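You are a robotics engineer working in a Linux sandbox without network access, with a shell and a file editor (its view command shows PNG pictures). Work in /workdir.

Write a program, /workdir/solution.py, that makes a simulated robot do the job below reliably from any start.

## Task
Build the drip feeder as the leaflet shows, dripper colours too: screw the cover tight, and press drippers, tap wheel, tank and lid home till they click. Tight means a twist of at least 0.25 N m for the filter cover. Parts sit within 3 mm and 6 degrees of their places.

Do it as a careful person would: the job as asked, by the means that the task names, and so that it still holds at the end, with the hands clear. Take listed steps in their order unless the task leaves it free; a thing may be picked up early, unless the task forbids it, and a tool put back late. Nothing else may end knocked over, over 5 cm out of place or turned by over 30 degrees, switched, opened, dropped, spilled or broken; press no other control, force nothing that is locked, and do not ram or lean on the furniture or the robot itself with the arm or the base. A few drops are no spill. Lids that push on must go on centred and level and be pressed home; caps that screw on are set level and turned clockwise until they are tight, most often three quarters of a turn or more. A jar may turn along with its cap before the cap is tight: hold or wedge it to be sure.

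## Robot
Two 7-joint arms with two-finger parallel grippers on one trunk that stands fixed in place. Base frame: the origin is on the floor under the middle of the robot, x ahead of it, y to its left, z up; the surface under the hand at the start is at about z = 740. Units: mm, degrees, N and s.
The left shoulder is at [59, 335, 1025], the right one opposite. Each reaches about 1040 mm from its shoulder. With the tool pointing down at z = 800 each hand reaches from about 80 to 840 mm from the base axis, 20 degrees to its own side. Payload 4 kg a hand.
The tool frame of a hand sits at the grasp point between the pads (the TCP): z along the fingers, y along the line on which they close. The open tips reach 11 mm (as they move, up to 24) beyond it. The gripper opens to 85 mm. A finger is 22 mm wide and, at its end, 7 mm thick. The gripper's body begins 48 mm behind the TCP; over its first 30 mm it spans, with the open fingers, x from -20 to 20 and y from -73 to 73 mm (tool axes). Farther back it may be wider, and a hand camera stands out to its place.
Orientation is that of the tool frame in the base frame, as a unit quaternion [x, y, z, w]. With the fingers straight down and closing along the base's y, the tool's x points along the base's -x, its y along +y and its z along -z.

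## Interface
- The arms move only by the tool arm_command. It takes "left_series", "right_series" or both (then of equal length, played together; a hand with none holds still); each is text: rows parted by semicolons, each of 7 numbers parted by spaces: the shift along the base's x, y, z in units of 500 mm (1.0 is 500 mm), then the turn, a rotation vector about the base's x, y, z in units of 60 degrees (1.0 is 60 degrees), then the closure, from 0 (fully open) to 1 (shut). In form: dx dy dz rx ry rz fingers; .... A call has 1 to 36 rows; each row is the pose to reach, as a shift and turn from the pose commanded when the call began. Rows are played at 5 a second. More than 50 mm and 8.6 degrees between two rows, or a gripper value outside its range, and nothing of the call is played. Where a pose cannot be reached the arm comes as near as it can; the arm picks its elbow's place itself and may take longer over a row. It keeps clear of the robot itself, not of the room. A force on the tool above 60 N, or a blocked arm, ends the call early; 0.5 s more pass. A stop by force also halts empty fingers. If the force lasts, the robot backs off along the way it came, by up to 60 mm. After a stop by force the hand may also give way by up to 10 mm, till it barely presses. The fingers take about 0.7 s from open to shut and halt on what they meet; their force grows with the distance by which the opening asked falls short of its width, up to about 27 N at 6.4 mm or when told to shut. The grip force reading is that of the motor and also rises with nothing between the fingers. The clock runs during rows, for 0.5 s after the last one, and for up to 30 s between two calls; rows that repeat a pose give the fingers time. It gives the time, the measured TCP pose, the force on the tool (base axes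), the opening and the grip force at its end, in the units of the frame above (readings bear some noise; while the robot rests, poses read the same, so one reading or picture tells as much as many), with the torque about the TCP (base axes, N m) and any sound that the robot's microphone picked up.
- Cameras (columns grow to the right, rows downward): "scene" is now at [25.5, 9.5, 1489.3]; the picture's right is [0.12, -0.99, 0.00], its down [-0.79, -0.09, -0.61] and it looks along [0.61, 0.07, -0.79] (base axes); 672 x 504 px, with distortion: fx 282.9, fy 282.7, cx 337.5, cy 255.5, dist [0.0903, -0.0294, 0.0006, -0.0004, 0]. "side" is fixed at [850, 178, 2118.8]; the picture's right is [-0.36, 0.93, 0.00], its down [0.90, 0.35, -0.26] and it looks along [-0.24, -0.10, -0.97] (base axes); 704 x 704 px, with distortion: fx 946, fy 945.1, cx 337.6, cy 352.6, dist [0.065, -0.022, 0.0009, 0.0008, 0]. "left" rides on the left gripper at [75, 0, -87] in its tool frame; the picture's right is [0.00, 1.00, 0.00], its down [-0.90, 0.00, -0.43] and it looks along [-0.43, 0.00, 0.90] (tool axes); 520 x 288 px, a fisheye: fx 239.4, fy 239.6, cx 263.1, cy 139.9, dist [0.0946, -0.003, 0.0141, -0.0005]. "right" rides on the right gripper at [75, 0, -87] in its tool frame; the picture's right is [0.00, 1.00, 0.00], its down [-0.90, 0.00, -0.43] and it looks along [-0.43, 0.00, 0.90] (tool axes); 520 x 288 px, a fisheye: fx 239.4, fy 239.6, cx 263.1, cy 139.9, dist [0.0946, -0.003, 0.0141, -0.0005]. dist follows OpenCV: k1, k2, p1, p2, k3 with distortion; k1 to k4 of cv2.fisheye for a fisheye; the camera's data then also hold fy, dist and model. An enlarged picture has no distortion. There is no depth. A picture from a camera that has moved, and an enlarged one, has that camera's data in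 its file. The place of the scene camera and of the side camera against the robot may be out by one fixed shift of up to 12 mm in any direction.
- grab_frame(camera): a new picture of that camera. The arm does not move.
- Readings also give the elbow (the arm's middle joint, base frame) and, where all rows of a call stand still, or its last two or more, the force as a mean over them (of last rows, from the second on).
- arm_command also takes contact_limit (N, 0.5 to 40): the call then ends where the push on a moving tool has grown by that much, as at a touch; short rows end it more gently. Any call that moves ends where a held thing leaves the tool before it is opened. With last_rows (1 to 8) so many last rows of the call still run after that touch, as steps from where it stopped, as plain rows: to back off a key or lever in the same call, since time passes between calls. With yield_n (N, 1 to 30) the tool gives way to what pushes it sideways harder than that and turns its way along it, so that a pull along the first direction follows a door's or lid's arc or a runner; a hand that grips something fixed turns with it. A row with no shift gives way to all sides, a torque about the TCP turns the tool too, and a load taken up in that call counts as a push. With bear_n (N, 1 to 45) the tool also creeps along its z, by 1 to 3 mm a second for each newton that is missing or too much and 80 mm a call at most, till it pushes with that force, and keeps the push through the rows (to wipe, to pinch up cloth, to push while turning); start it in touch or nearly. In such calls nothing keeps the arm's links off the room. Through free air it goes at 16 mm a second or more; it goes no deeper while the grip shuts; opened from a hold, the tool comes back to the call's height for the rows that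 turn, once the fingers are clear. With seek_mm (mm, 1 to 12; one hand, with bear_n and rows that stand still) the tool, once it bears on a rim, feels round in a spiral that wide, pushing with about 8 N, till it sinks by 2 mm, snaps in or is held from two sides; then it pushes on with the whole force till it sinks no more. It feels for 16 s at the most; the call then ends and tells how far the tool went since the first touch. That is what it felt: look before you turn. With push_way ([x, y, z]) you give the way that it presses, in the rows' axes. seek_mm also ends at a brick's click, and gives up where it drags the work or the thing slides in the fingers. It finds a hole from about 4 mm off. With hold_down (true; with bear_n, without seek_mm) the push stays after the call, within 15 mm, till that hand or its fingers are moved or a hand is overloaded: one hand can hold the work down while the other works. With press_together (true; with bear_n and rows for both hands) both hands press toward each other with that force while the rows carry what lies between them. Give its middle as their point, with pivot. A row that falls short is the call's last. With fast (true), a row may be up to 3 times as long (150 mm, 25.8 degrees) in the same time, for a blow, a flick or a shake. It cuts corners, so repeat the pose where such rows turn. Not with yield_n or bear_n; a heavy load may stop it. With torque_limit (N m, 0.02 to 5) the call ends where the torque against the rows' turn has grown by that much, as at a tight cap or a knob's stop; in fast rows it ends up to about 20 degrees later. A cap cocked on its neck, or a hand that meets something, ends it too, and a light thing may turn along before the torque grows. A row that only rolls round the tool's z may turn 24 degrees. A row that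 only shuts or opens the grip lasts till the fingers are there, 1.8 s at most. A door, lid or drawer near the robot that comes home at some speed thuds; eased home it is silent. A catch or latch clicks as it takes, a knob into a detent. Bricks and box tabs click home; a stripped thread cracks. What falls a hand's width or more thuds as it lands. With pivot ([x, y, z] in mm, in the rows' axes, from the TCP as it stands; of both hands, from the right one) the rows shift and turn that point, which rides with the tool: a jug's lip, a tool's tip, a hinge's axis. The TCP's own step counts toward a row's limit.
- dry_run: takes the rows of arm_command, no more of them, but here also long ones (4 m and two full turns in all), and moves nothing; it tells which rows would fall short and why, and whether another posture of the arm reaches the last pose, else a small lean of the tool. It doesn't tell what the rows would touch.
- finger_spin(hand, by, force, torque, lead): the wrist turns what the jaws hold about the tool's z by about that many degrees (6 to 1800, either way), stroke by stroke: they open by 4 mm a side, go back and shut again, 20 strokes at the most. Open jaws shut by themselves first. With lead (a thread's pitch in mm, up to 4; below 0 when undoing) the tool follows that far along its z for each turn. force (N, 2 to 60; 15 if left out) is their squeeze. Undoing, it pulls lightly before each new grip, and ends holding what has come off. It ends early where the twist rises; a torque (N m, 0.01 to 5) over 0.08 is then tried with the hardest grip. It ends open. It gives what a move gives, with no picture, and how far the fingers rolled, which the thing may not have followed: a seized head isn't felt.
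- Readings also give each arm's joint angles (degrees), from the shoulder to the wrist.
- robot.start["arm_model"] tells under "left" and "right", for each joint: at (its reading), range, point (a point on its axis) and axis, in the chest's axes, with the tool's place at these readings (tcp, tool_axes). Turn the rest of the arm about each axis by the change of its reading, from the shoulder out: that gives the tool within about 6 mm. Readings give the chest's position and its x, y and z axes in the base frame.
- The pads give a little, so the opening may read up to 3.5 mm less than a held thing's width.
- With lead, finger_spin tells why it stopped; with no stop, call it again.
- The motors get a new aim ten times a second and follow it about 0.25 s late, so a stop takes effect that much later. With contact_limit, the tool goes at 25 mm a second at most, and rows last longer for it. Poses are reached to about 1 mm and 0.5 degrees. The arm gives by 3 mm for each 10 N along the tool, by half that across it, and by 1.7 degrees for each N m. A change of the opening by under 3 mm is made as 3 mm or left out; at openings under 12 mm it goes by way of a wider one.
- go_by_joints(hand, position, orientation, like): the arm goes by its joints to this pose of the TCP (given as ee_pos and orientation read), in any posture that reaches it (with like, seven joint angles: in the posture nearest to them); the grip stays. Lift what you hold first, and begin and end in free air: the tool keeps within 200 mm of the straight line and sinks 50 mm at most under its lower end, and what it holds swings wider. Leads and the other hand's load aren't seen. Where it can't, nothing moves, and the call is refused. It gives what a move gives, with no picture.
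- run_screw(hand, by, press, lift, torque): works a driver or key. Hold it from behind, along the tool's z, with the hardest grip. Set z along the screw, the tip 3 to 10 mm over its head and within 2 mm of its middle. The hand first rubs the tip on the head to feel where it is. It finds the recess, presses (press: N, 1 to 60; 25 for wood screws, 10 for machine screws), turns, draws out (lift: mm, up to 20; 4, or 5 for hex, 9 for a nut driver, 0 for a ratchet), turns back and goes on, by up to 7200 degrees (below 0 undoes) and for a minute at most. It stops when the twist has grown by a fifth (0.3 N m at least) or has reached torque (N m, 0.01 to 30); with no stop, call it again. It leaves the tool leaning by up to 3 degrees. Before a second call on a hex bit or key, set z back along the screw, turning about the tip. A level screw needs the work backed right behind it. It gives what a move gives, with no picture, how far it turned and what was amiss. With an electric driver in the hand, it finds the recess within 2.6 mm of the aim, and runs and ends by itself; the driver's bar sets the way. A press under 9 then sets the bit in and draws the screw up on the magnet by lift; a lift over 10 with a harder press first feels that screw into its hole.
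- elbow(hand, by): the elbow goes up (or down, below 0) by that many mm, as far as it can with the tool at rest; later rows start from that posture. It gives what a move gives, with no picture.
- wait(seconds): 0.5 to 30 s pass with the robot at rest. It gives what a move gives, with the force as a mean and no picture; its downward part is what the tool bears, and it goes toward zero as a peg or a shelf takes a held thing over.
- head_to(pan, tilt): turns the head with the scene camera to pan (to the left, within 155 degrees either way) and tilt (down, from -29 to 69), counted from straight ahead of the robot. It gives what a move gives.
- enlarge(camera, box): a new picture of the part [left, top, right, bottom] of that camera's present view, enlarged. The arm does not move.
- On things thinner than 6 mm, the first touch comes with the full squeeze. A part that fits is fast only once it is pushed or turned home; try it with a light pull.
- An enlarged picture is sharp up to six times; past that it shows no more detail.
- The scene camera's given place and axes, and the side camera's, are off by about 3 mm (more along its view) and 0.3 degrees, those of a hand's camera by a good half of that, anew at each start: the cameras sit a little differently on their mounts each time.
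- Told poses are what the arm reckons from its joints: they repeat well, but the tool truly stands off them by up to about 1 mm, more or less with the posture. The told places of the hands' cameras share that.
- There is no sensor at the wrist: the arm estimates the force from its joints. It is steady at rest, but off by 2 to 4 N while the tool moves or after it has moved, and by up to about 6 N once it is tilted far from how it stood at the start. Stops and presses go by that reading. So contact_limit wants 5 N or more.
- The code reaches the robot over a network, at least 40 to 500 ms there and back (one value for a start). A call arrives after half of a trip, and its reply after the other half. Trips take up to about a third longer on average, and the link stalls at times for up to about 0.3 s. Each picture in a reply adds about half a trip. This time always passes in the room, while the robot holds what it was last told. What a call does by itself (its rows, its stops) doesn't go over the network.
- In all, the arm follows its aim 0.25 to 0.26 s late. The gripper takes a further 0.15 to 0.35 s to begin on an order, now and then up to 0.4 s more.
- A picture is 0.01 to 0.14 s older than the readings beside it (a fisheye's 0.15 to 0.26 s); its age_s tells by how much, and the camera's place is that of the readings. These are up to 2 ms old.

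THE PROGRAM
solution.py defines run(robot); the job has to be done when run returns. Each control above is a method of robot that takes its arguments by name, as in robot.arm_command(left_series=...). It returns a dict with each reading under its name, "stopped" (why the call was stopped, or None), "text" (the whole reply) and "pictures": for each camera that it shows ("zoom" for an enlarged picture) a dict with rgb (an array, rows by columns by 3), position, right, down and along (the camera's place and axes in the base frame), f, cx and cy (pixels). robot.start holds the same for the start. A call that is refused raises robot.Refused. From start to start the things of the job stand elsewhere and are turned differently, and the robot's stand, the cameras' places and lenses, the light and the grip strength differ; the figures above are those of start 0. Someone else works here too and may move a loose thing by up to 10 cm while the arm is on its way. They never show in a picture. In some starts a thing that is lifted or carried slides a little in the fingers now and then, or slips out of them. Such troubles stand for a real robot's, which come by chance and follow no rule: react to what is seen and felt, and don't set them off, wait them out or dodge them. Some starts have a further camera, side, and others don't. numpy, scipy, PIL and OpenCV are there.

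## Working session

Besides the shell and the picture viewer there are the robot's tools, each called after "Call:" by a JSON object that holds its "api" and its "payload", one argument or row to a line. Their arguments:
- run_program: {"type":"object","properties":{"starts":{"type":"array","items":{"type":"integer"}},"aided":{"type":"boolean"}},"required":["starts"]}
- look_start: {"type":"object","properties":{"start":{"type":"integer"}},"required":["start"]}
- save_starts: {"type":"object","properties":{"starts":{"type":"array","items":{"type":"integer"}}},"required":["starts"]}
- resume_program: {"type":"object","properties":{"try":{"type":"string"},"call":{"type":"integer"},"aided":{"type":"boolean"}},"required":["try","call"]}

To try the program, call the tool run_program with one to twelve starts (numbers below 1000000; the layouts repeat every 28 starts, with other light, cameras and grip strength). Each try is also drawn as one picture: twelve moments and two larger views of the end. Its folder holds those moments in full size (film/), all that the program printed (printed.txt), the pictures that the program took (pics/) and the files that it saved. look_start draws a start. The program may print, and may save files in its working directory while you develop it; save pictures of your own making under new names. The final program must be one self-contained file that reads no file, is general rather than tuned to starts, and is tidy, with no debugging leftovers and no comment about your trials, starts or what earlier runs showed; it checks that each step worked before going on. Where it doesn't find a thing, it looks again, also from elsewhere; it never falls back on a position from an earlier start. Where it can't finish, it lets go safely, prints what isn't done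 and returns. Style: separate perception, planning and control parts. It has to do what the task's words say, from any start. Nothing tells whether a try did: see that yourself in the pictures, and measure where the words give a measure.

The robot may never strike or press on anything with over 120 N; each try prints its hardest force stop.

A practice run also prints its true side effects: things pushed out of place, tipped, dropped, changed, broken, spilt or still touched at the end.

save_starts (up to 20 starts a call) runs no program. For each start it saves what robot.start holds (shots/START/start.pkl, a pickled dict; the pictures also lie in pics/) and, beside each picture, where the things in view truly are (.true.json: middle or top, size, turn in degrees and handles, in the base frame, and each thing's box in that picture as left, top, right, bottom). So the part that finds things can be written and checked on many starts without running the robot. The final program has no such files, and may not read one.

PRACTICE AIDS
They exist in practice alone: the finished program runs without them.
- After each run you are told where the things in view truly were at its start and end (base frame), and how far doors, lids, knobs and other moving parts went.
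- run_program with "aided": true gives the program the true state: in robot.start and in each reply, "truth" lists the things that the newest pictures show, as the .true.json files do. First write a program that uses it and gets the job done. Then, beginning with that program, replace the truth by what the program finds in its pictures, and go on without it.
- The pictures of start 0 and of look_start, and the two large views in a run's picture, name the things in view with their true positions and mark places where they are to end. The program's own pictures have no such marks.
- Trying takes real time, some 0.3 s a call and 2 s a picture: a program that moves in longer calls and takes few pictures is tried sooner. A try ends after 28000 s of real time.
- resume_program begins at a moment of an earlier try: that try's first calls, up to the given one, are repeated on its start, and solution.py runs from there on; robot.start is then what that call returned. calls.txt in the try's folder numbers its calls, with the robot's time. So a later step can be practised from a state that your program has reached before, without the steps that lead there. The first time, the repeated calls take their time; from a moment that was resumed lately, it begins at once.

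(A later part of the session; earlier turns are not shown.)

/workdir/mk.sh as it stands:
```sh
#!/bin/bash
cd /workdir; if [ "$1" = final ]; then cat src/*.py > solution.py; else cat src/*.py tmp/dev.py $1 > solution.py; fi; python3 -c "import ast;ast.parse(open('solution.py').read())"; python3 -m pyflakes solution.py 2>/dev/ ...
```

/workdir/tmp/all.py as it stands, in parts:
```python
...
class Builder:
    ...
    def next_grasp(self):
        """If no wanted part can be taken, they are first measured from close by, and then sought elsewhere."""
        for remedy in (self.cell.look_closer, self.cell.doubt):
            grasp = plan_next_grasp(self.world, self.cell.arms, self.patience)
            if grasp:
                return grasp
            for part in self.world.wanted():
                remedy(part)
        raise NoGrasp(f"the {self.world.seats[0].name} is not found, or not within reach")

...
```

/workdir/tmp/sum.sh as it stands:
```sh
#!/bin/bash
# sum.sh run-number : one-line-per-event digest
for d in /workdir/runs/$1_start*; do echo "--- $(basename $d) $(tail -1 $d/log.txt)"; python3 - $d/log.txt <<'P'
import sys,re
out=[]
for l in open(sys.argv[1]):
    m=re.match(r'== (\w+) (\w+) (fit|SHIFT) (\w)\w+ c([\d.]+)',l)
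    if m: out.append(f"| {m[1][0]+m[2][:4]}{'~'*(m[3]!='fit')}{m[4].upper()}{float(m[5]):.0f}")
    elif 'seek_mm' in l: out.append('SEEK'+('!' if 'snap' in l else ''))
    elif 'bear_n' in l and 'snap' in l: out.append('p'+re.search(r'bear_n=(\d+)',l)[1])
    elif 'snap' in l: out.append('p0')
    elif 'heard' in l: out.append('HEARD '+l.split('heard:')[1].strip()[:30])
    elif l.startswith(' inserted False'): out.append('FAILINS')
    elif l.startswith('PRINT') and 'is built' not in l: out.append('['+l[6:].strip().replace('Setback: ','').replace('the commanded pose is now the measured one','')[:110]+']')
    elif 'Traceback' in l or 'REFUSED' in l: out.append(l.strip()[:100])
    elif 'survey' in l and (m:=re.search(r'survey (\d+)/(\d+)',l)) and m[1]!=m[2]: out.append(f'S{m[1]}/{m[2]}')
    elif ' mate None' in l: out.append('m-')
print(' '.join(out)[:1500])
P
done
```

Call:
{"api": "run_program", "payload": {
  "starts": [312,313,314,315,316,317,318,319,320,321,322,323],
  "aided": true
}}

```text
start 312: the program ran to its end; ended at 1236 s after 932 calls; force stops 0; side effects: df dripper3 is still touched; picture: runs/033_start312/film.png
truly, at the start (base frame, mm): filter screen middle [532.0, 273.0, 776.0], turned 18.0 degrees; orange seal middle [611.0, 174.0, 756.0], turned -10.0 degrees; filter cover middle [506.0, 361.0, 772.0], turned 123.0 degrees; feed tank middle [710.0, 239.0, 777.0], turned -70.0 degrees; tank lid middle [698.0, 117.0, 763.0], turned 159.0 degrees; tap wheel middle [672.0, -309.0, 757.0], turned 26.0 degrees; red dripper middle [501.0, -356.0, 750.0], turned 64.0 degrees; green dripper middle [505.0, -180.0, 773.0], turned -90.0 degrees; blue dripper middle [590.0, -350.0, 750.0], turned 30.0 degrees; red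 dripper middle [438.0, -115.0, 750.0], turned 110.0 degrees; blue dripper middle [531.0, -238.0, 760.0], turned 150.0 degrees; green dripper middle [536.0, -289.0, 760.0], turned -14.0 degrees; feeder base middle [557.0, 10.0, 780.0], turned -90.0 degrees; plywood board middle [590.0, 10.0, 755.0], turned -90.0 degrees; straining cloth middle [570.0, -501.0, 760.0], its own corners [[536.0, -445.0, 741.0], [521.0, -545.0, 741.0], [592.0, -580.0, 741.0], [628.0, -405.0, 741.0]], 29% lying open
truly, at the end (base frame, mm): filter screen middle [532.0, 273.0, 776.0], turned 18.0 degrees; orange seal middle [611.0, 174.0, 756.0], turned -10.0 degrees; filter cover middle [506.0, 362.0, 772.0], turned 124.0 degrees; feed tank middle [710.0, 239.0, 777.0], turned -70.0 degrees; tank lid middle [698.0, 117.0, 763.0], turned 159.0 degrees; tap wheel middle [672.0, -309.0, 757.0], turned 26.0 degrees; red dripper middle [518.0, 110.0, 794.0], turned -180.0 degrees; green dripper middle [518.0, 70.0, 794.0], turned -71.0 degrees; blue dripper middle [518.0, 30.0, 794.0], turned -101.0 degrees; red dripper middle [170.0, 1.0, 713.0], turned -1.0 degrees; blue dripper middle [518.0, -50.0, 794.0], turned 25.0 degrees; green dripper middle [518.0, -90.0, 794.0], turned -39.0 degrees; straining cloth middle [570.0, -501.0, 760.0], its own corners [[536.0, -445.0, 741.0], [521.0, -545.0, 741.0], [592.0, -580.0, 741.0], [628.0, -405.0, 741.0]], 29% lying open
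Not done: red dripper, tap wheel, filter screen, orange seal, filter cover, feed tank, tank lid.

start 313: the program ran to its end; ended at 2643 s after 1463 calls; force stops 0; side effects: df tank on the floor; picture: runs/033_start313/film.png
truly, at the start (base frame, mm): filter screen middle [484.0, 232.0, 754.0], turned -89.0 degrees; orange seal middle [661.0, 106.0, 756.0], turned -77.0 degrees; filter cover middle [590.0, 190.0, 774.0], turned -90.0 degrees; feed tank middle [827.0, 193.0, 767.0], turned 95.0 degrees; tank lid middle [725.0, 85.0, 763.0], turned -90.0 degrees; tap wheel middle [686.0, -397.0, 757.0], turned -123.0 degrees; red dripper middle [649.0, -356.0, 760.0], turned -1.0 degrees; green dripper middle [478.0, -138.0, 750.0], turned -33.0 degrees; blue dripper middle [490.0, -210.0, 750.0], turned -21.0 degrees; red dripper middle [586.0, -325.0, 760.0], turned -26.0 degrees; blue dripper middle [537.0, -481.0, 750.0], turned -145.0 degrees; green dripper middle [592.0, -410.0, 760.0], turned 78.0 degrees; feeder base middle [607.0, -90.0, 780.0], turned -90.0 degrees; plywood board middle [640.0, -90.0, 755.0], turned -90.0 degrees
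truly, at the end (base frame, mm): filter screen middle [642.0, -45.0, 792.0], turned -101.0 degrees; orange seal middle [642.0, -44.0, 819.0], turned -53.0 degrees; filter cover middle [642.0, -45.0, 820.0], turned -96.0 degrees; feed tank middle [-560.0, 112.0, 27.0], turned -152.0 degrees; tank lid middle [725.0, 85.0, 763.0], turned -90.0 degrees; tap wheel middle [642.0, -150.0, 797.0], turned -78.0 degrees; red dripper middle [568.0, 10.0, 794.0], turned 134.0 degrees; green dripper middle [568.0, -30.0, 794.0], turned 150.0 degrees; blue dripper middle [568.0, -70.0, 794.0], turned 49.0 degrees; red dripper middle [568.0, -110.0, 794.0], turned -44.0 degrees; blue dripper middle [568.0, -150.0, 794.0], turned -71.0 degrees; green dripper middle [568.0, -190.0, 794.0], turned -53.0 degrees; straining cloth middle [620.0, -601.0, 760.0], its own corners [[586.0, -545.0, 741.0], [571.0, -645.0, 741.0], [642.0, -680.0, 741.0], [678.0, -505.0, 741.0]], 29% lying open
Not done: feed tank, tank lid.

start 314: the program ran to its end; ended at 1594 s after 1004 calls; force stops 0; side effects: none; picture: runs/033_start314/film.png
truly, at the start (base frame, mm): filter screen middle [441.0, 285.0, 766.0], turned 175.0 degrees; orange seal middle [596.0, 189.0, 756.0], turned -177.0 degrees; filter cover middle [559.0, 388.0, 764.0], turned 124.0 degrees; feed tank middle [765.0, 413.0, 767.0], turned -151.0 degrees; tank lid middle [699.0, 202.0, 763.0], turned -114.0 degrees; tap wheel middle [634.0, -289.0, 757.0], turned 88.0 degrees; red dripper middle [438.0, -362.0, 750.0], turned -162.0 degrees; green dripper middle [516.0, -147.0, 760.0], turned 96.0 degrees; blue dripper middle [571.0, -138.0, 761.0], turned 113.0 degrees; red dripper middle [534.0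, -424.0, 750.0], turned -118.0 degrees; blue dripper middle [416.0, -72.0, 750.0], turned 11.0 degrees; green dripper middle [595.0, -299.0, 760.0], turned -37.0 degrees; feeder base middle [557.0, 10.0, 780.0], turned -90.0 degrees; plywood board middle [590.0, 10.0, 755.0], turned -90.0 degrees; straining cloth middle [570.0, -501.0, 760.0], its own corners [[536.0, -445.0, 741.0], [521.0, -545.0, 741.0], [592.0, -580.0, 741.0], [628.0, -405.0, 741.0]], 29% lying open
truly, at the end (base frame, mm): filter screen middle [593.0, 55.0, 792.0], turned 155.0 degrees; orange seal middle [593.0, 55.0, 819.0], turned -153.0 degrees; filter cover middle [593.0, 55.0, 820.0], turned -87.0 degrees; feed tank middle [593.0, 55.0, 890.0], turned -147.0 degrees; tank lid middle [593.0, 55.0, 955.0], turned -144.0 degrees; tap wheel middle [593.0, -50.0, 797.0], turned 83.0 degrees; red dripper middle [519.0, 110.0, 794.0], turned 179.0 degrees; green dripper middle [519.0, -90.0, 794.0], turned 174.0 degrees; blue dripper middle [519.0, -50.0, 794.0], turned -35.0 degrees; red dripper middle [519.0, -10.0, 794.0], turned 98.0 degrees; blue dripper middle [519.0, 30.0, 794.0], turned -170.0 degrees; green dripper middle [519.0, 70.0, 794.0], turned 50.0 degrees; straining cloth middle [570.0, -501.0, 760.0], its own corners [[538.0, -449.0, 741.0], [521.0, -545.0, 741.0], [592.0, -580.0, 741.0], [628.0, -405.0, 741.0]], 29% lying open
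Not done: tank lid.

start 315: the program ran to its end; ended at 1184 s after 505 calls; force stops 0; side effects: none; picture: runs/033_start315/film.png
truly, at the start (base frame, mm): filter screen middle [555.0, 95.0, 776.0], turned -90.0 degrees; orange seal middle [761.0, -115.0, 756.0], turned 65.0 degrees; filter cover middle [554.0, 278.0, 770.0], turned 131.0 degrees; feed tank middle [751.0, 85.0, 777.0], turned -78.0 degrees; tank lid middle [763.0, 31.0, 763.0], turned -72.0 degrees; tap wheel middle [776.0, -318.0, 754.0], turned -97.0 degrees; red dripper middle [491.0, -139.0, 750.0], turned 77.0 degrees; green dripper middle [584.0, -475.0, 750.0], turned 165.0 degrees; blue dripper middle [639.0, -478.0, 750.0], turned 30.0 degrees; red dripper middle [457.0, -175.0, 750.0], turned 6.0 degrees; blue dripper middle [586.0, -308.0, 760.0], turned -26.0 degrees; green dripper middle [509.0, -466.0, 750.0], turned 176.0 degrees; feeder base middle [607.0, -90.0, 780.0], turned -90.0 degrees; plywood board middle [640.0, -90.0, 755.0], turned -90.0 degrees
truly, at the end (base frame, mm): filter screen middle [643.0, -45.0, 792.0], turned -101.0 degrees; orange seal middle [642.0, -45.0, 819.0], turned 78.0 degrees; filter cover middle [643.0, -45.0, 820.0], turned -29.0 degrees; feed tank middle [643.0, -45.0, 890.0], turned -45.0 degrees; tank lid middle [643.0, -45.0, 954.0], turned -86.0 degrees; tap wheel middle [643.0, -150.0, 797.0], turned -26.0 degrees; red dripper middle [569.0, -110.0, 794.0], turned -179.0 degrees; green dripper middle [568.0, -190.0, 794.0], turned -101.0 degrees; blue dripper middle [569.0, -70.0, 794.0], turned 160.0 degrees; red dripper middle [569.0, 10.0, 794.0], turned -6.0 degrees; blue dripper middle [569.0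, -150.0, 794.0], turned -103.0 degrees; green dripper middle [569.0, -30.0, 794.0], turned -174.0 degrees; straining cloth middle [620.0, -601.0, 760.0], its own corners [[586.0, -545.0, 741.0], [571.0, -645.0, 741.0], [642.0, -680.0, 741.0], [678.0, -505.0, 741.0]], 29% lying open
The drip feeder is built.

start 316: the program ran to its end; ended at 1524 s after 867 calls; force stops 0; side effects: df dripper3 is still touched; picture: runs/033_start316/film.png
truly, at the start (base frame, mm): filter screen middle [501.0, 369.0, 766.0], turned -170.0 degrees; orange seal middle [610.0, 226.0, 756.0], turned -179.0 degrees; filter cover middle [492.0, 298.0, 774.0], turned 171.0 degrees; feed tank middle [678.0, 171.0, 777.0], turned -101.0 degrees; tank lid middle [685.0, 118.0, 763.0], turned 66.0 degrees; tap wheel middle [666.0, -278.0, 757.0], turned -134.0 degrees; red dripper middle [540.0, -248.0, 760.0], turned -3.0 degrees; green dripper middle [481.0, -357.0, 750.0], turned 114.0 degrees; blue dripper middle [538.0, -170.0, 760.0], turned 25.0 degrees; red dripper middle [537.0, -376.0, 750.0], turned 11.0 degrees; blue dripper middle [538.0, -290.0, 760.0], turned -34.0 degrees; green dripper middle [576.0, -401.0, 750.0], turned 83.0 degrees; feeder base middle [557.0, 10.0, 780.0], turned -90.0 degrees; plywood board middle [590.0, 10.0, 755.0], turned -90.0 degrees; straining cloth middle [570.0, -501.0, 760.0], its own corners [[536.0, -445.0, 741.0], [521.0, -545.0, 741.0], [592.0, -580.0, 741.0], [628.0, -405.0, 741.0]], 29% lying open; drip feeder leaflet middle [863.0, -17.0, 873.0], turned -89.0 degrees
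truly, at the end (base frame, mm): filter screen middle [501.0, 369.0, 766.0], turned -170.0 degrees; orange seal middle [610.0, 226.0, 756.0], turned -179.0 degrees; filter cover middle [492.0, 298.0, 774.0], turned 171.0 degrees; feed tank middle [678.0, 171.0, 777.0], turned -101.0 degrees; tank lid middle [685.0, 118.0, 763.0], turned 66.0 degrees; tap wheel middle [666.0, -278.0, 757.0], turned -134.0 degrees; red dripper middle [518.0, 110.0, 794.0], turned -165.0 degrees; green dripper middle [518.0, -90.0, 794.0], turned 83.0 degrees; blue dripper middle [518.0, -50.0, 794.0], turned -143.0 degrees; red dripper middle [170.0, -251.0, 742.0], turned 0.0 degrees; blue dripper middle [518.0, 30.0, 794.0], turned -116.0 degrees; green dripper middle [518.0, 70.0, 794.0], turned -115.0 degrees; straining cloth middle [570.0, -501.0, 760.0], its own corners [[536.0, -445.0, 741.0], [521.0, -545.0, 741.0], [592.0, -580.0, 741.0], [628.0, -405.0, 741.0]], 29% lying open
Not done: red dripper, tap wheel, filter screen, orange seal, filter cover, feed tank, tank lid.

start 317: the program ran to its end; ended at 2704 s after 1265 calls; force stops 0; side effects: none; picture: runs/033_start317/film.png
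truly, at the start (base frame, mm): filter screen middle [474.0, 301.0, 776.0], turned 60.0 degrees; orange seal middle [706.0, 229.0, 756.0], turned 178.0 degrees; filter cover middle [558.0, 329.0, 774.0], turned 54.0 degrees; feed tank middle [671.0, 410.0, 767.0], turned -2.0 degrees; tank lid middle [706.0, -18.0, 763.0], turned 130.0 degrees; tap wheel middle [640.0, -306.0, 757.0], turned -114.0 degrees; red dripper middle [343.0, -45.0, 751.0], turned -14.0 degrees; green dripper middle [428.0, -124.0, 750.0], turned 3.0 degrees; blue dripper middle [548.0, -153.0, 760.0], turned -6.0 degrees; red dripper middle [621.0, -372.0, 751.0], turned 149.0 degrees; blue dripper middle [599.0, -290.0, 760.0], turned -42.0 degrees; green dripper middle [503.0, -354.0, 750.0], turned 3.0 degrees; feeder base middle [557.0, 10.0, 780.0], turned -90.0 degrees; plywood board middle [590.0, 10.0, 755.0], turned -90.0 degrees; drip feeder leaflet middle [860.0, 10.0, 873.0], turned -90.0 degrees; straining cloth middle [570.0, -501.0, 760.0], its own corners [[536.0, -445.0, 741.0], [521.0, -545.0, 741.0], [592.0, -580.0, 741.0], [628.0, -405.0, 741.0]], 29% lying open
truly, at the end (base frame, mm): filter screen middle [593.0, 55.0, 792.0], turned 101.0 degrees; orange seal middle [592.0, 55.0, 819.0], turned 151.0 degrees; filter cover middle [593.0, 55.0, 820.0], turned -5.0 degrees; feed tank middle [593.0, 55.0, 890.0], turned 39.0 degrees; tank lid middle [593.0, 55.0, 954.0], turned 140.0 degrees; tap wheel middle [593.0, -50.0, 797.0], turned -115.0 degrees; red dripper middle [519.0, 110.0, 794.0], turned -57.0 degrees; green dripper middle [519.0, 70.0, 794.0], turned 70.0 degrees; blue dripper middle [519.0, 30.0, 794.0], turned -163.0 degrees; red dripper middle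 [519.0, -10.0, 794.0], turned 168.0 degrees; blue dripper middle [519.0, -50.0, 794.0], turned 58.0 degrees; green dripper middle [519.0, -90.0, 794.0], turned 171.0 degrees; straining cloth middle [570.0, -501.0, 760.0], its own corners [[536.0, -445.0, 741.0], [521.0, -545.0, 741.0], [592.0, -580.0, 741.0], [628.0, -405.0, 741.0]], 29% lying open
The drip feeder is built.

start 318: the program ran to its end; ended at 1163 s after 827 calls; force stops 0; side effects: df dripper1 on the floor; picture: runs/033_start318/film.png
truly, at the start (base frame, mm): filter screen middle [505.0, 95.0, 776.0], turned -90.0 degrees; orange seal middle [705.0, -137.0, 756.0], turned 47.0 degrees; filter cover middle [499.0, 281.0, 769.0], turned 128.0 degrees; feed tank middle [748.0, 212.0, 771.0], turned 72.0 degrees; tank lid middle [701.0, 84.0, 763.0], turned 84.0 degrees; tap wheel middle [719.0, -347.0, 757.0], turned -50.0 degrees; red dripper middle [417.0, -175.0, 750.0], turned 2.0 degrees; green dripper middle [525.0, -251.0, 760.0], turned 73.0 degrees; blue dripper middle [565.0, -280.0, 773.0], turned -90.0 degrees; red dripper middle [434.0, -215.0, 750.0], turned 91.0 degrees; blue dripper middle [597.0, -386.0, 760.0], turned -18.0 degrees; green dripper middle [580.0, -450.0, 750.0], turned 120.0 degrees; feeder base middle [557.0, -90.0, 780.0], turned -90.0 degrees; plywood board middle [590.0, -90.0, 755.0], turned -90.0 degrees
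truly, at the end (base frame, mm): filter screen middle [505.0, 95.0, 776.0], turned -90.0 degrees; orange seal middle [705.0, -137.0, 756.0], turned 47.0 degrees; filter cover middle [499.0, 281.0, 769.0], turned 128.0 degrees; feed tank middle [748.0, 212.0, 771.0], turned 72.0 degrees; tank lid middle [701.0, 84.0, 763.0], turned 84.0 degrees; tap wheel middle [719.0, -347.0, 757.0], turned -50.0 degrees; red dripper middle [518.0, 10.0, 794.0], turned 50.0 degrees; green dripper middle [255.0, 29.0, 11.0], turned -177.0 degrees; blue dripper middle [518.0, -70.0, 794.0], turned -20.0 degrees; red dripper middle [518.0, -110.0, 794.0], turned -96.0 degrees; blue dripper middle [518.0, -150.0, 794.0], turned -135.0 degrees; green dripper middle [518.0, -30.0, 794.0], turned 180.0 degrees; straining cloth middle [570.0, -601.0, 760.0], its own corners [[536.0, -545.0, 741.0], [521.0, -645.0, 741.0], [592.0, -680.0, 741.0], [628.0, -505.0, 741.0]], 29% lying open
Not done: green dripper, tap wheel, filter screen, orange seal, filter cover, feed tank, tank lid.

start 319: the program ran to its end; ended at 1175 s after 544 calls; force stops 0; side effects: none; picture: runs/033_start319/film.png
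truly, at the start (base frame, mm): filter screen middle [443.0, 308.0, 766.0], turned -123.0 degrees; orange seal middle [681.0, 63.0, 756.0], turned -135.0 degrees; filter cover middle [540.0, 290.0, 774.0], turned -90.0 degrees; feed tank middle [603.0, 336.0, 777.0], turned 152.0 degrees; tank lid middle [709.0, 149.0, 763.0], turned -118.0 degrees; tap wheel middle [675.0, -289.0, 757.0], turned 19.0 degrees; red dripper middle [571.0, -364.0, 750.0], turned -130.0 degrees; green dripper middle [499.0, -356.0, 750.0], turned 112.0 degrees; blue dripper middle [439.0, -35.0, 750.0], turned -106.0 degrees; red dripper middle [557.0, -149.0, 760.0], turned 140.0 degrees; blue dripper middle [442.0, -82.0, 750.0], turned 82.0 degrees; green dripper middle [572.0, -317.0, 760.0], turned 66.0 degrees; feeder base middle [557.0, 10.0, 780.0], turned -90.0 degrees; plywood board middle [590.0, 10.0, 755.0], turned -90.0 degrees; straining cloth middle [570.0, -501.0, 760.0], its own corners [[536.0, -445.0, 741.0], [521.0, -545.0, 741.0], [592.0, -580.0, 741.0], [628.0, -405.0, 741.0]], 29% lying open; drip feeder leaflet middle [860.0, 10.0, 873.0], turned -90.0 degrees
truly, at the end (base frame, mm): filter screen middle [593.0, 54.0, 792.0], turned -41.0 degrees; orange seal middle [594.0, 54.0, 819.0], turned -152.0 degrees; filter cover middle [592.0, 55.0, 820.0], turned -103.0 degrees; feed tank middle [592.0, 55.0, 890.0], turned 106.0 degrees; tank lid middle [592.0, 55.0, 954.0], turned -140.0 degrees; tap wheel middle [592.0, -50.0, 797.0], turned 28.0 degrees; red dripper middle [519.0, 110.0, 794.0], turned -171.0 degrees; green dripper middle [518.0, 70.0, 794.0], turned -103.0 degrees; blue dripper middle [518.0, 30.0, 794.0], turned 174.0 degrees; red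 dripper middle [518.0, -10.0, 794.0], turned 48.0 degrees; blue dripper middle [518.0, -50.0, 794.0], turned -171.0 degrees; green dripper middle [518.0, -90.0, 794.0], turned -45.0 degrees; straining cloth middle [570.0, -501.0, 760.0], its own corners [[536.0, -445.0, 741.0], [521.0, -545.0, 741.0], [592.0, -580.0, 741.0], [628.0, -405.0, 741.0]], 29% lying open
The drip feeder is built.

start 320: the program ran to its end; ended at 1615 s after 988 calls; force stops 0; side effects: none; picture: runs/033_start320/film.png
truly, at the start (base frame, mm): filter screen middle [521.0, 41.0, 766.0], turned 84.0 degrees; orange seal middle [781.0, 50.0, 756.0], turned 139.0 degrees; filter cover middle [631.0, 378.0, 774.0], turned -177.0 degrees; feed tank middle [895.0, 309.0, 767.0], turned -84.0 degrees; tank lid middle [698.0, 252.0, 763.0], turned 67.0 degrees; tap wheel middle [726.0, -234.0, 757.0], turned -127.0 degrees; red dripper middle [515.0, -34.0, 750.0], turned 46.0 degrees; green dripper middle [539.0, -309.0, 750.0], turned 102.0 degrees; blue dripper middle [665.0, -130.0, 773.0], turned -90.0 degrees; red dripper middle [624.0, -103.0, 760.0], turned 13.0 degrees; blue dripper middle [638.0, -149.0, 760.0], turned -28.0 degrees; green dripper middle [663.0, -295.0, 751.0], turned -151.0 degrees; feeder base middle [657.0, 60.0, 780.0], turned -90.0 degrees; plywood board middle [690.0, 60.0, 755.0], turned -90.0 degrees
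truly, at the end (base frame, mm): filter screen middle [693.0, 105.0, 792.0], turned -29.0 degrees; orange seal middle [694.0, 105.0, 819.0], turned 139.0 degrees; filter cover middle [693.0, 105.0, 820.0], turned 140.0 degrees; feed tank middle [693.0, 105.0, 890.0], turned -112.0 degrees; tank lid middle [693.0, 105.0, 955.0], turned 42.0 degrees; tap wheel middle [693.0, 0.0, 797.0], turned 177.0 degrees; red dripper middle [619.0, 160.0, 794.0], turned 75.0 degrees; green dripper middle [619.0, 120.0, 794.0], turned 160.0 degrees; blue dripper middle [619.0, 80.0, 794.0], turned -70.0 degrees; red dripper middle [619.0, 40.0, 794.0], turned -165.0 degrees; blue dripper middle [619.0, 0.0, 794.0], turned 179.0 degrees; green dripper middle [619.0, -40.0, 794.0], turned -114.0 degrees; straining cloth middle [670.0, -451.0, 760.0], its own corners [[636.0, -395.0, 741.0], [621.0, -495.0, 741.0], [692.0, -530.0, 741.0], [728.0, -355.0, 741.0]], 29% lying open
Not done: tank lid.

start 321: the program ran to its end; ended at 1377 s after 576 calls; force stops 0; side effects: none; picture: runs/033_start321/film.png
truly, at the start (base frame, mm): filter screen middle [505.0, 195.0, 776.0], turned -90.0 degrees; orange seal middle [676.0, 78.0, 756.0], turned 156.0 degrees; filter cover middle [498.0, 282.0, 774.0], turned 172.0 degrees; feed tank middle [651.0, 349.0, 777.0], turned -112.0 degrees; tank lid middle [697.0, 210.0, 763.0], turned 55.0 degrees; tap wheel middle [620.0, -255.0, 757.0], turned 52.0 degrees; red dripper middle [537.0, -321.0, 760.0], turned 82.0 degrees; green dripper middle [536.0, -238.0, 760.0], turned 10.0 degrees; blue dripper middle [539.0, -284.0, 760.0], turned -8.0 degrees; red dripper middle [513.0, -363.0, 750.0], turned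 -16.0 degrees; blue dripper middle [415.0, -130.0, 750.0], turned -101.0 degrees; green dripper middle [580.0, -358.0, 750.0], turned -141.0 degrees; feeder base middle [557.0, 10.0, 780.0], turned -90.0 degrees; plywood board middle [590.0, 10.0, 755.0], turned -90.0 degrees; straining cloth middle [570.0, -501.0, 760.0], its own corners [[536.0, -445.0, 741.0], [521.0, -545.0, 741.0], [592.0, -580.0, 741.0], [628.0, -405.0, 741.0]], 29% lying open
truly, at the end (base frame, mm): filter screen middle [593.0, 56.0, 792.0], turned -76.0 degrees; orange seal middle [593.0, 56.0, 819.0], turned 136.0 degrees; filter cover middle [593.0, 55.0, 820.0], turned 12.0 degrees; feed tank middle [593.0, 55.0, 890.0], turned 55.0 degrees; tank lid middle [593.0, 55.0, 954.0], turned 71.0 degrees; tap wheel middle [593.0, -50.0, 797.0], turned 53.0 degrees; red dripper middle [519.0, -10.0, 794.0], turned -73.0 degrees; green dripper middle [518.0, -90.0, 794.0], turned -34.0 degrees; blue dripper middle [519.0, -50.0, 794.0], turned 70.0 degrees; red dripper middle [519.0, 110.0, 794.0], turned -152.0 degrees; blue dripper middle [519.0, 30.0, 794.0], turned -131.0 degrees; green dripper middle [519.0, 70.0, 794.0], turned 163.0 degrees; straining cloth middle [570.0, -501.0, 760.0], its own corners [[536.0, -445.0, 741.0], [521.0, -545.0, 741.0], [592.0, -580.0, 741.0], [628.0, -405.0, 741.0]], 29% lying open
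The drip feeder is built.

start 322: the program ran to its end; ended at 1129 s after 518 calls; force stops 0; side effects: none; picture: runs/033_start322/film.png
truly, at the start (base frame, mm): filter screen middle [613.0, 227.0, 776.0], turned 149.0 degrees; orange seal middle [781.0, 41.0, 749.0], turned 97.0 degrees; filter cover middle [503.0, 343.0, 770.0], turned 86.0 degrees; feed tank middle [852.0, 270.0, 767.0], turned 171.0 degrees; tank lid middle [741.0, 142.0, 763.0], turned -145.0 degrees; tap wheel middle [687.0, -293.0, 757.0], turned -85.0 degrees; red dripper middle [470.0, -34.0, 750.0], turned 157.0 degrees; green dripper middle [463.0, -81.0, 750.0], turned 174.0 degrees; blue dripper middle [581.0, -171.0, 760.0], turned -19.0 degrees; red dripper middle [546.0, -351.0, 750.0], turned 156.0 degrees; blue dripper middle [604.0, -341.0, 751.0], turned -74.0 degrees; green dripper middle [584.0, -250.0, 760.0], turned -31.0 degrees; feeder base middle [607.0, 10.0, 780.0], turned -90.0 degrees; plywood board middle [640.0, 10.0, 755.0], turned -90.0 degrees; straining cloth middle [620.0, -501.0, 760.0], its own corners [[586.0, -445.0, 741.0], [571.0, -545.0, 741.0], [642.0, -580.0, 741.0], [678.0, -405.0, 741.0]], 29% lying open
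truly, at the end (base frame, mm): filter screen middle [643.0, 56.0, 792.0], turned -125.0 degrees; orange seal middle [644.0, 57.0, 819.0], turned 35.0 degrees; filter cover middle [643.0, 55.0, 820.0], turned -31.0 degrees; feed tank middle [643.0, 55.0, 890.0], turned -142.0 degrees; tank lid middle [643.0, 55.0, 954.0], turned 180.0 degrees; tap wheel middle [643.0, -50.0, 797.0], turned -86.0 degrees; red dripper middle [569.0, 110.0, 794.0], turned 103.0 degrees; green dripper middle [569.0, 70.0, 794.0], turned 179.0 degrees; blue dripper middle [569.0, -50.0, 794.0], turned -161.0 degrees; red dripper middle [569.0, -10.0, 794.0], turned 139.0 degrees; blue dripper middle [569.0, 30.0, 794.0], turned -165.0 degrees; green dripper middle [569.0, -90.0, 794.0], turned -6.0 degrees; straining cloth middle [620.0, -501.0, 760.0], its own corners [[586.0, -445.0, 741.0], [571.0, -545.0, 741.0], [642.0, -580.0, 741.0], [678.0, -405.0, 741.0]], 29% lying open
The drip feeder is built.

start 323: the program ran to its end; ended at 1247 s after 536 calls; force stops 0; side effects: none; picture: runs/033_start323/film.png
truly, at the start (base frame, mm): filter screen middle [552.0, 235.0, 776.0], turned 82.0 degrees; orange seal middle [580.0, 95.0, 756.0], turned -90.0 degrees; filter cover middle [432.0, 204.0, 769.0], turned -88.0 degrees; feed tank middle [797.0, 222.0, 767.0], turned -37.0 degrees; tank lid middle [675.0, 85.0, 763.0], turned -90.0 degrees; tap wheel middle [728.0, -342.0, 752.0], turned -56.0 degrees; red dripper middle [535.0, -306.0, 760.0], turned 7.0 degrees; green dripper middle [408.0, -194.0, 750.0], turned -100.0 degrees; blue dripper middle [568.0, -460.0, 750.0], turned -45.0 degrees; red dripper middle [413.0, -152.0, 750.0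], turned -83.0 degrees; blue dripper middle [497.0, -480.0, 750.0], turned -140.0 degrees; green dripper middle [572.0, -252.0, 760.0], turned 93.0 degrees; feeder base middle [557.0, -90.0, 780.0], turned -90.0 degrees; plywood board middle [590.0, -90.0, 755.0], turned -90.0 degrees; drip feeder leaflet middle [852.0, -54.0, 873.0], turned -92.0 degrees
truly, at the end (base frame, mm): filter screen middle [592.0, -45.0, 792.0], turned 94.0 degrees; orange seal middle [592.0, -45.0, 819.0], turned -113.0 degrees; filter cover middle [593.0, -45.0, 820.0], turned 169.0 degrees; feed tank middle [593.0, -45.0, 890.0], turned 178.0 degrees; tank lid middle [593.0, -45.0, 954.0], turned -90.0 degrees; tap wheel middle [593.0, -150.0, 797.0], turned 8.0 degrees; red dripper middle [519.0, -110.0, 794.0], turned -106.0 degrees; green dripper middle [519.0, -30.0, 794.0], turned -129.0 degrees; blue dripper middle [519.0, -70.0, 794.0], turned 5.0 degrees; red dripper middle [519.0, 10.0, 794.0], turned -60.0 degrees; blue dripper middle [519.0, -150.0, 794.0], turned -115.0 degrees; green dripper middle [519.0, -190.0, 794.0], turned 49.0 degrees; straining cloth middle [570.0, -601.0, 760.0], its own corners [[536.0, -545.0, 741.0], [521.0, -645.0, 741.0], [592.0, -680.0, 741.0], [628.0, -505.0, 741.0]], 29% lying open
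The drip feeder is built.
```

```bash
cd /workdir && ./mk.sh final; tmp/sum.sh 033 | sed 's/\[dropped.\]//g; s/ p[0-9]*//g; s/HEARD [a-z ]*//g; s/is not found, or not within reach/NF/g; s/\( S0\/1\)\{2,\}/ S0\/1*/g; s/| [a-z]*~\?[LR][0-9]* |/|/g' | cut -c1-700
```

```text
--- 033_start312 END cpu 418.39 t 1236.3 calls 932
| gdripL2 | bdripR6 | rdripL5 [the red dripper has slipped out of the fingers.] S8/9 S0/1* | gdripR5 | bdripR4 [the blue dripper has slipped out of the fingers.] S7/8 S0/1* | bdripR4 [the red dripper NF.] S6/7 S0/1* [the red dripper NF.] S6/7 S0/1* [the red dripper NF.] S6/7 S0/1* [the red dripper NF.] S6/7 S0/1* [the red dripper NF.] S6/7 S0/1* [the red dripper NF.] [Not done: red dripper, tap wheel, filter screen, orange seal, filter cover, feed tank, tank lid.]
--- 033_start313 END cpu 967.81 t 2643.3 calls 1463
| gdripL5 [DROP green dripper [552. -49. 850.]]  | gdripL4 | rdrip~R1 | gdrip~R2 | gdripR4 [DROP green dripper [ 524. -310.  844.]]  | rdrip~R4 [the red dripper has slipped out of the fingers.] | rdripL4 | rdripL7 [DROP red dripper [ 571. -157.  894.]]  | rdripR6 HEARDop | twheeR0 [DROP tap wheel [ 652. -214.  853.]]  | fscreR8 [DROP filter screen [537. -14. 898.]] S4/5 | osealR3 [DROP orange seal [651.  36. 855.]]  | fcoveR1 | ftankL2 [DROP feed tank [581. 137. 898.]] S1/2 S0/1* | ftankR1 [the feed tank is not where it was.] S1/2 S0/1* | ftankR1 | ftankR4 [the feed tank is not where it was.] S1/2 S0/1* | ftankR1 [the feed tank is not where it was.] S1/2 S0/1* | ftankR2 | ftankR1 [the feed t
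--- 033_start314 END cpu 373.33 t 1594.0 calls 1004
| bdripL5 SEEK | gdripR4 [the fingers missed the green dripper.] | bdrip~L2 | gdrip~L2 | rdrip~R2 | twheeR1 [DROP tap wheel [ 615. -180.  847.]]  | twheeR1 SEEK! | fscreR4 [DROP filter screen [519. 165. 867.]] | osealR3 | fcoveL1 [DROP filter cover [577. 221. 865.]]  | ftankL3 SEEK | tlidL2 [DROP tank lid [593.  55. 988.]]  S0/1* [the tank lid NF.] S0/1* [the tank lid NF.] S0/1* [the tank lid NF.] S0/1* [the tank lid NF.] S0/1* [the tank lid NF.] [Not done: tank lid.]
--- 033_start315 END cpu 225.53 t 1184.2 calls 505
| bdripR5 | gdripR6 [DROP green dripper [566. -36. 852.]]  | gdripR5 | rdripL5 | bdripR5 | fscreR3 | osealR3 [the fingers missed the orange seal.] | fcoveL1 [DROP filter cover [636. -29. 872.]]  | fcoveR2 [the filter cover is not where it was.] S2/3 | fcoveL7 | tlidL2 [DROP tank lid [738.  16. 916.]] | tlidL2
--- 033_start316 END cpu 461.35 t 1523.8 calls 867
| gdripR5 [DROP green dripper [ 535. -168.  832.]]  | rdripR5 [DROP red dripper [ 533. -244.  838.]]  S11/12 S0/1* | bdrip~L4 | rdrip~R3 | gdrip~R4 | bdrip~L2 | bdripL5 [the red dripper NF.] S6/7 S0/1* [the red dripper NF.] S6/7 S0/1* [the red dripper NF.] S6/7 S0/1* [the red dripper NF.] S6/7 S0/1* [the red dripper NF.] S6/7 S0/1* [the red dripper NF.] [Not done: red dripper, tap wheel, filter screen, orange seal, filter cover, feed tank, tank lid.]
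--- 033_start317 END cpu 1083.51 t 2703.9 calls 1265
S11/12 S0/1* | rdripR4 | rdripR5 SEEK | gdripR6 | bdripR8 [DROP blue dripper [ 716. -369.  841.]] S6/7 S0/1* | twheeR0 | fscre~L3 [the filter screen is not where it was.] S4/5 S0/1* | fscreL3 [DROP filter screen [486. 274. 856.]] S4/5 S0/1* | fscreR4 [the filter screen is not where it was.] S4/5 S0/1* | fscreR4 [the filter screen is not where it was.] S4/5 S0/1* | fscreR4 [the filter screen is not where it was.] S4/5 S0/1* | fscreR4 [the filter screen is not where it was.] S4/5 S0/1* | fscreR3 | fscreR6 [the filter screen is not where it was.] S4/5 S0/1* | fscreL4 [the filter screen is not where it was.] S4/5 S0/1* [the filter screen is not where it was.] S4/5 S0/1 | osealL3 [the orange seal
--- 033_start318 END cpu 313.38 t 1163.3 calls 827
| rdripL4 | rdripL6 [the fingers missed the red dripper.] | gdripR6 | bdripR8 | gdripL5 [DROP green dripper [462.  47. 876.]] S6/7 S0/1* [the green dripper NF.] S6/7 S0/1* [the green dripper NF.] S6/7 S0/1* [the green dripper NF.] S6/7 S0/1* [the green dripper NF.] S6/7 S0/1* [the green dripper NF.] S6/7 S0/1* [the green dripper NF.] [Not done: green dripper, tap wheel, filter screen, orange seal, filter cover, feed tank, tank lid.]
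--- 033_start319 END cpu 225.61 t 1174.8 calls 544
| gdripR5 [DROP green dripper [ 545. -133.  833.]]  | bdripR7 | bdripR5 | gdripL5 | rdripR4 | bdripR5 | gdripR6 | fscreL3 [DROP filter screen [448. 297. 837.]]  | fscreL9 | osealL3 [DROP orange seal [613.  57. 865.]]  | fcoveL0 | tlidL2 [DROP tank lid [702. 144. 935.]] | tlidL2
--- 033_start320 END cpu 478.22 t 1615.4 calls 988
S11/12 | gdripR4 | rdripL4 [DROP red dripper [617. 161. 827.]]  | gdripR5 | rdripL5 | bdripR5 | twheeR1 [the tap wheel does not come to rest over itslace.] [the tap wheel has slipped out of the fingers.] | twheeR2 | fscreL3 [DROP filter screen [577.  61. 899.]] | osealL4 | fcoveL0 [DROP filter cover [665. 234. 870.]]  S2/3 | fcoveR2 [the filter cover is not where it was.] S2/3 S0/1 | ftank~L3 | ftankL2 [DROP feed tank [465. 435. 859.]] | ftankL4 SEEK | tlidL2 [DROP tank lid [ 693.  106. 1007.]]  S0/1* [the tank lid NF.] S0/1* [the tank lid NF.] S0/1* [the tank lid NF.] S0/1* [the tank lid NF.] [Not done: tank lid.]
--- 033_start321 END cpu 434.23 t 1376.4 calls 576
| rdripR5 | rdripR7 | rdripR4 | bdripR4 [DROP blue dripper [424. -29. 834.]]  | gdrip~R2 | twheeR1 | fscreR3 [DROP filter screen [551. 121. 872.]] | fscreR4 | fscreR8 [the filter screen is not where it was.] | fscreL7 | fscreR8 | fscreL3 | fscreR6 [the filter screen is not where it was.] | fscreR8 [the filter screen is not where it was.] S4/5 | osealL3 | fcoveL1 [DROP filter cover [573.  97. 880.]]  | ftankL2 SEEK | tlidL2 [DROP tank lid [660. 156. 942.]] | tlidL2
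--- 033_start322 END cpu 355.99 t 1128.7 calls 518
| rdripL4 SEEK | rdripR5 | bdrip~R3 | gdrip~L4 | twheeR1 | fscreL3 [DROP filter screen [637.  85. 881.]]  | osealL4 | fcoveL1 [DROP filter cover [506. 337. 834.]]  | fcoveL4 | fcove~L8 [the filter cover is not where it was.] | ftankL2 | tlidL2 [DROP tank lid [711. 114. 935.]] | tlidL2
--- 033_start323 END cpu 275.92 t 1246.9 calls 536
| rdripR5 | bdripR5 [DROP blue dripper [ 562. -160.  892.]] | bdrip~R1 | gdrip~R1 | rdrip~R2 | twheeR2 | fscreL4 [DROP filter screen [571. 241. 866.]] | osealL3 [DROP orange seal [581.  75. 840.]] | fcoveR0 [DROP filter cover [464. 155. 856.]]  | ftankL2 [DROP feed tank [673.  57. 907.]] | ftankR3 SEEK | tlidL2 SEEK!
```

```bash
cd /workdir && ls && ls src && wc -l src/*.py solution.py && cat mk.sh && mkdir -p old && cp solution.py old/final_v4.py
```

```text
mk.sh
old
pics
runs
shots
solution.py
src
start0
tmp
a_geometry.py
b_models.py
c_perception.py
d_kinematics.py
e1_paths.py
e2_grasps.py
f_control.py
g_cell.py
h_task.py
   152 src/a_geometry.py
   542 src/b_models.py
   615 src/c_perception.py
   112 src/d_kinematics.py
   166 src/e1_paths.py
   297 src/e2_grasps.py
   192 src/f_control.py
   247 src/g_cell.py
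   264 src/h_task.py
  2587 solution.py
  5174 total
#!/bin/bash
cd /workdir; if [ "$1" = final ]; then cat src/*.py > solution.py; else cat src/*.py tmp/dev.py $1 > solution.py; fi; python3 -c "import ast;ast.parse(open('solution.py').read())"; python3 -m pyflakes solution.py 2>/dev/null
```

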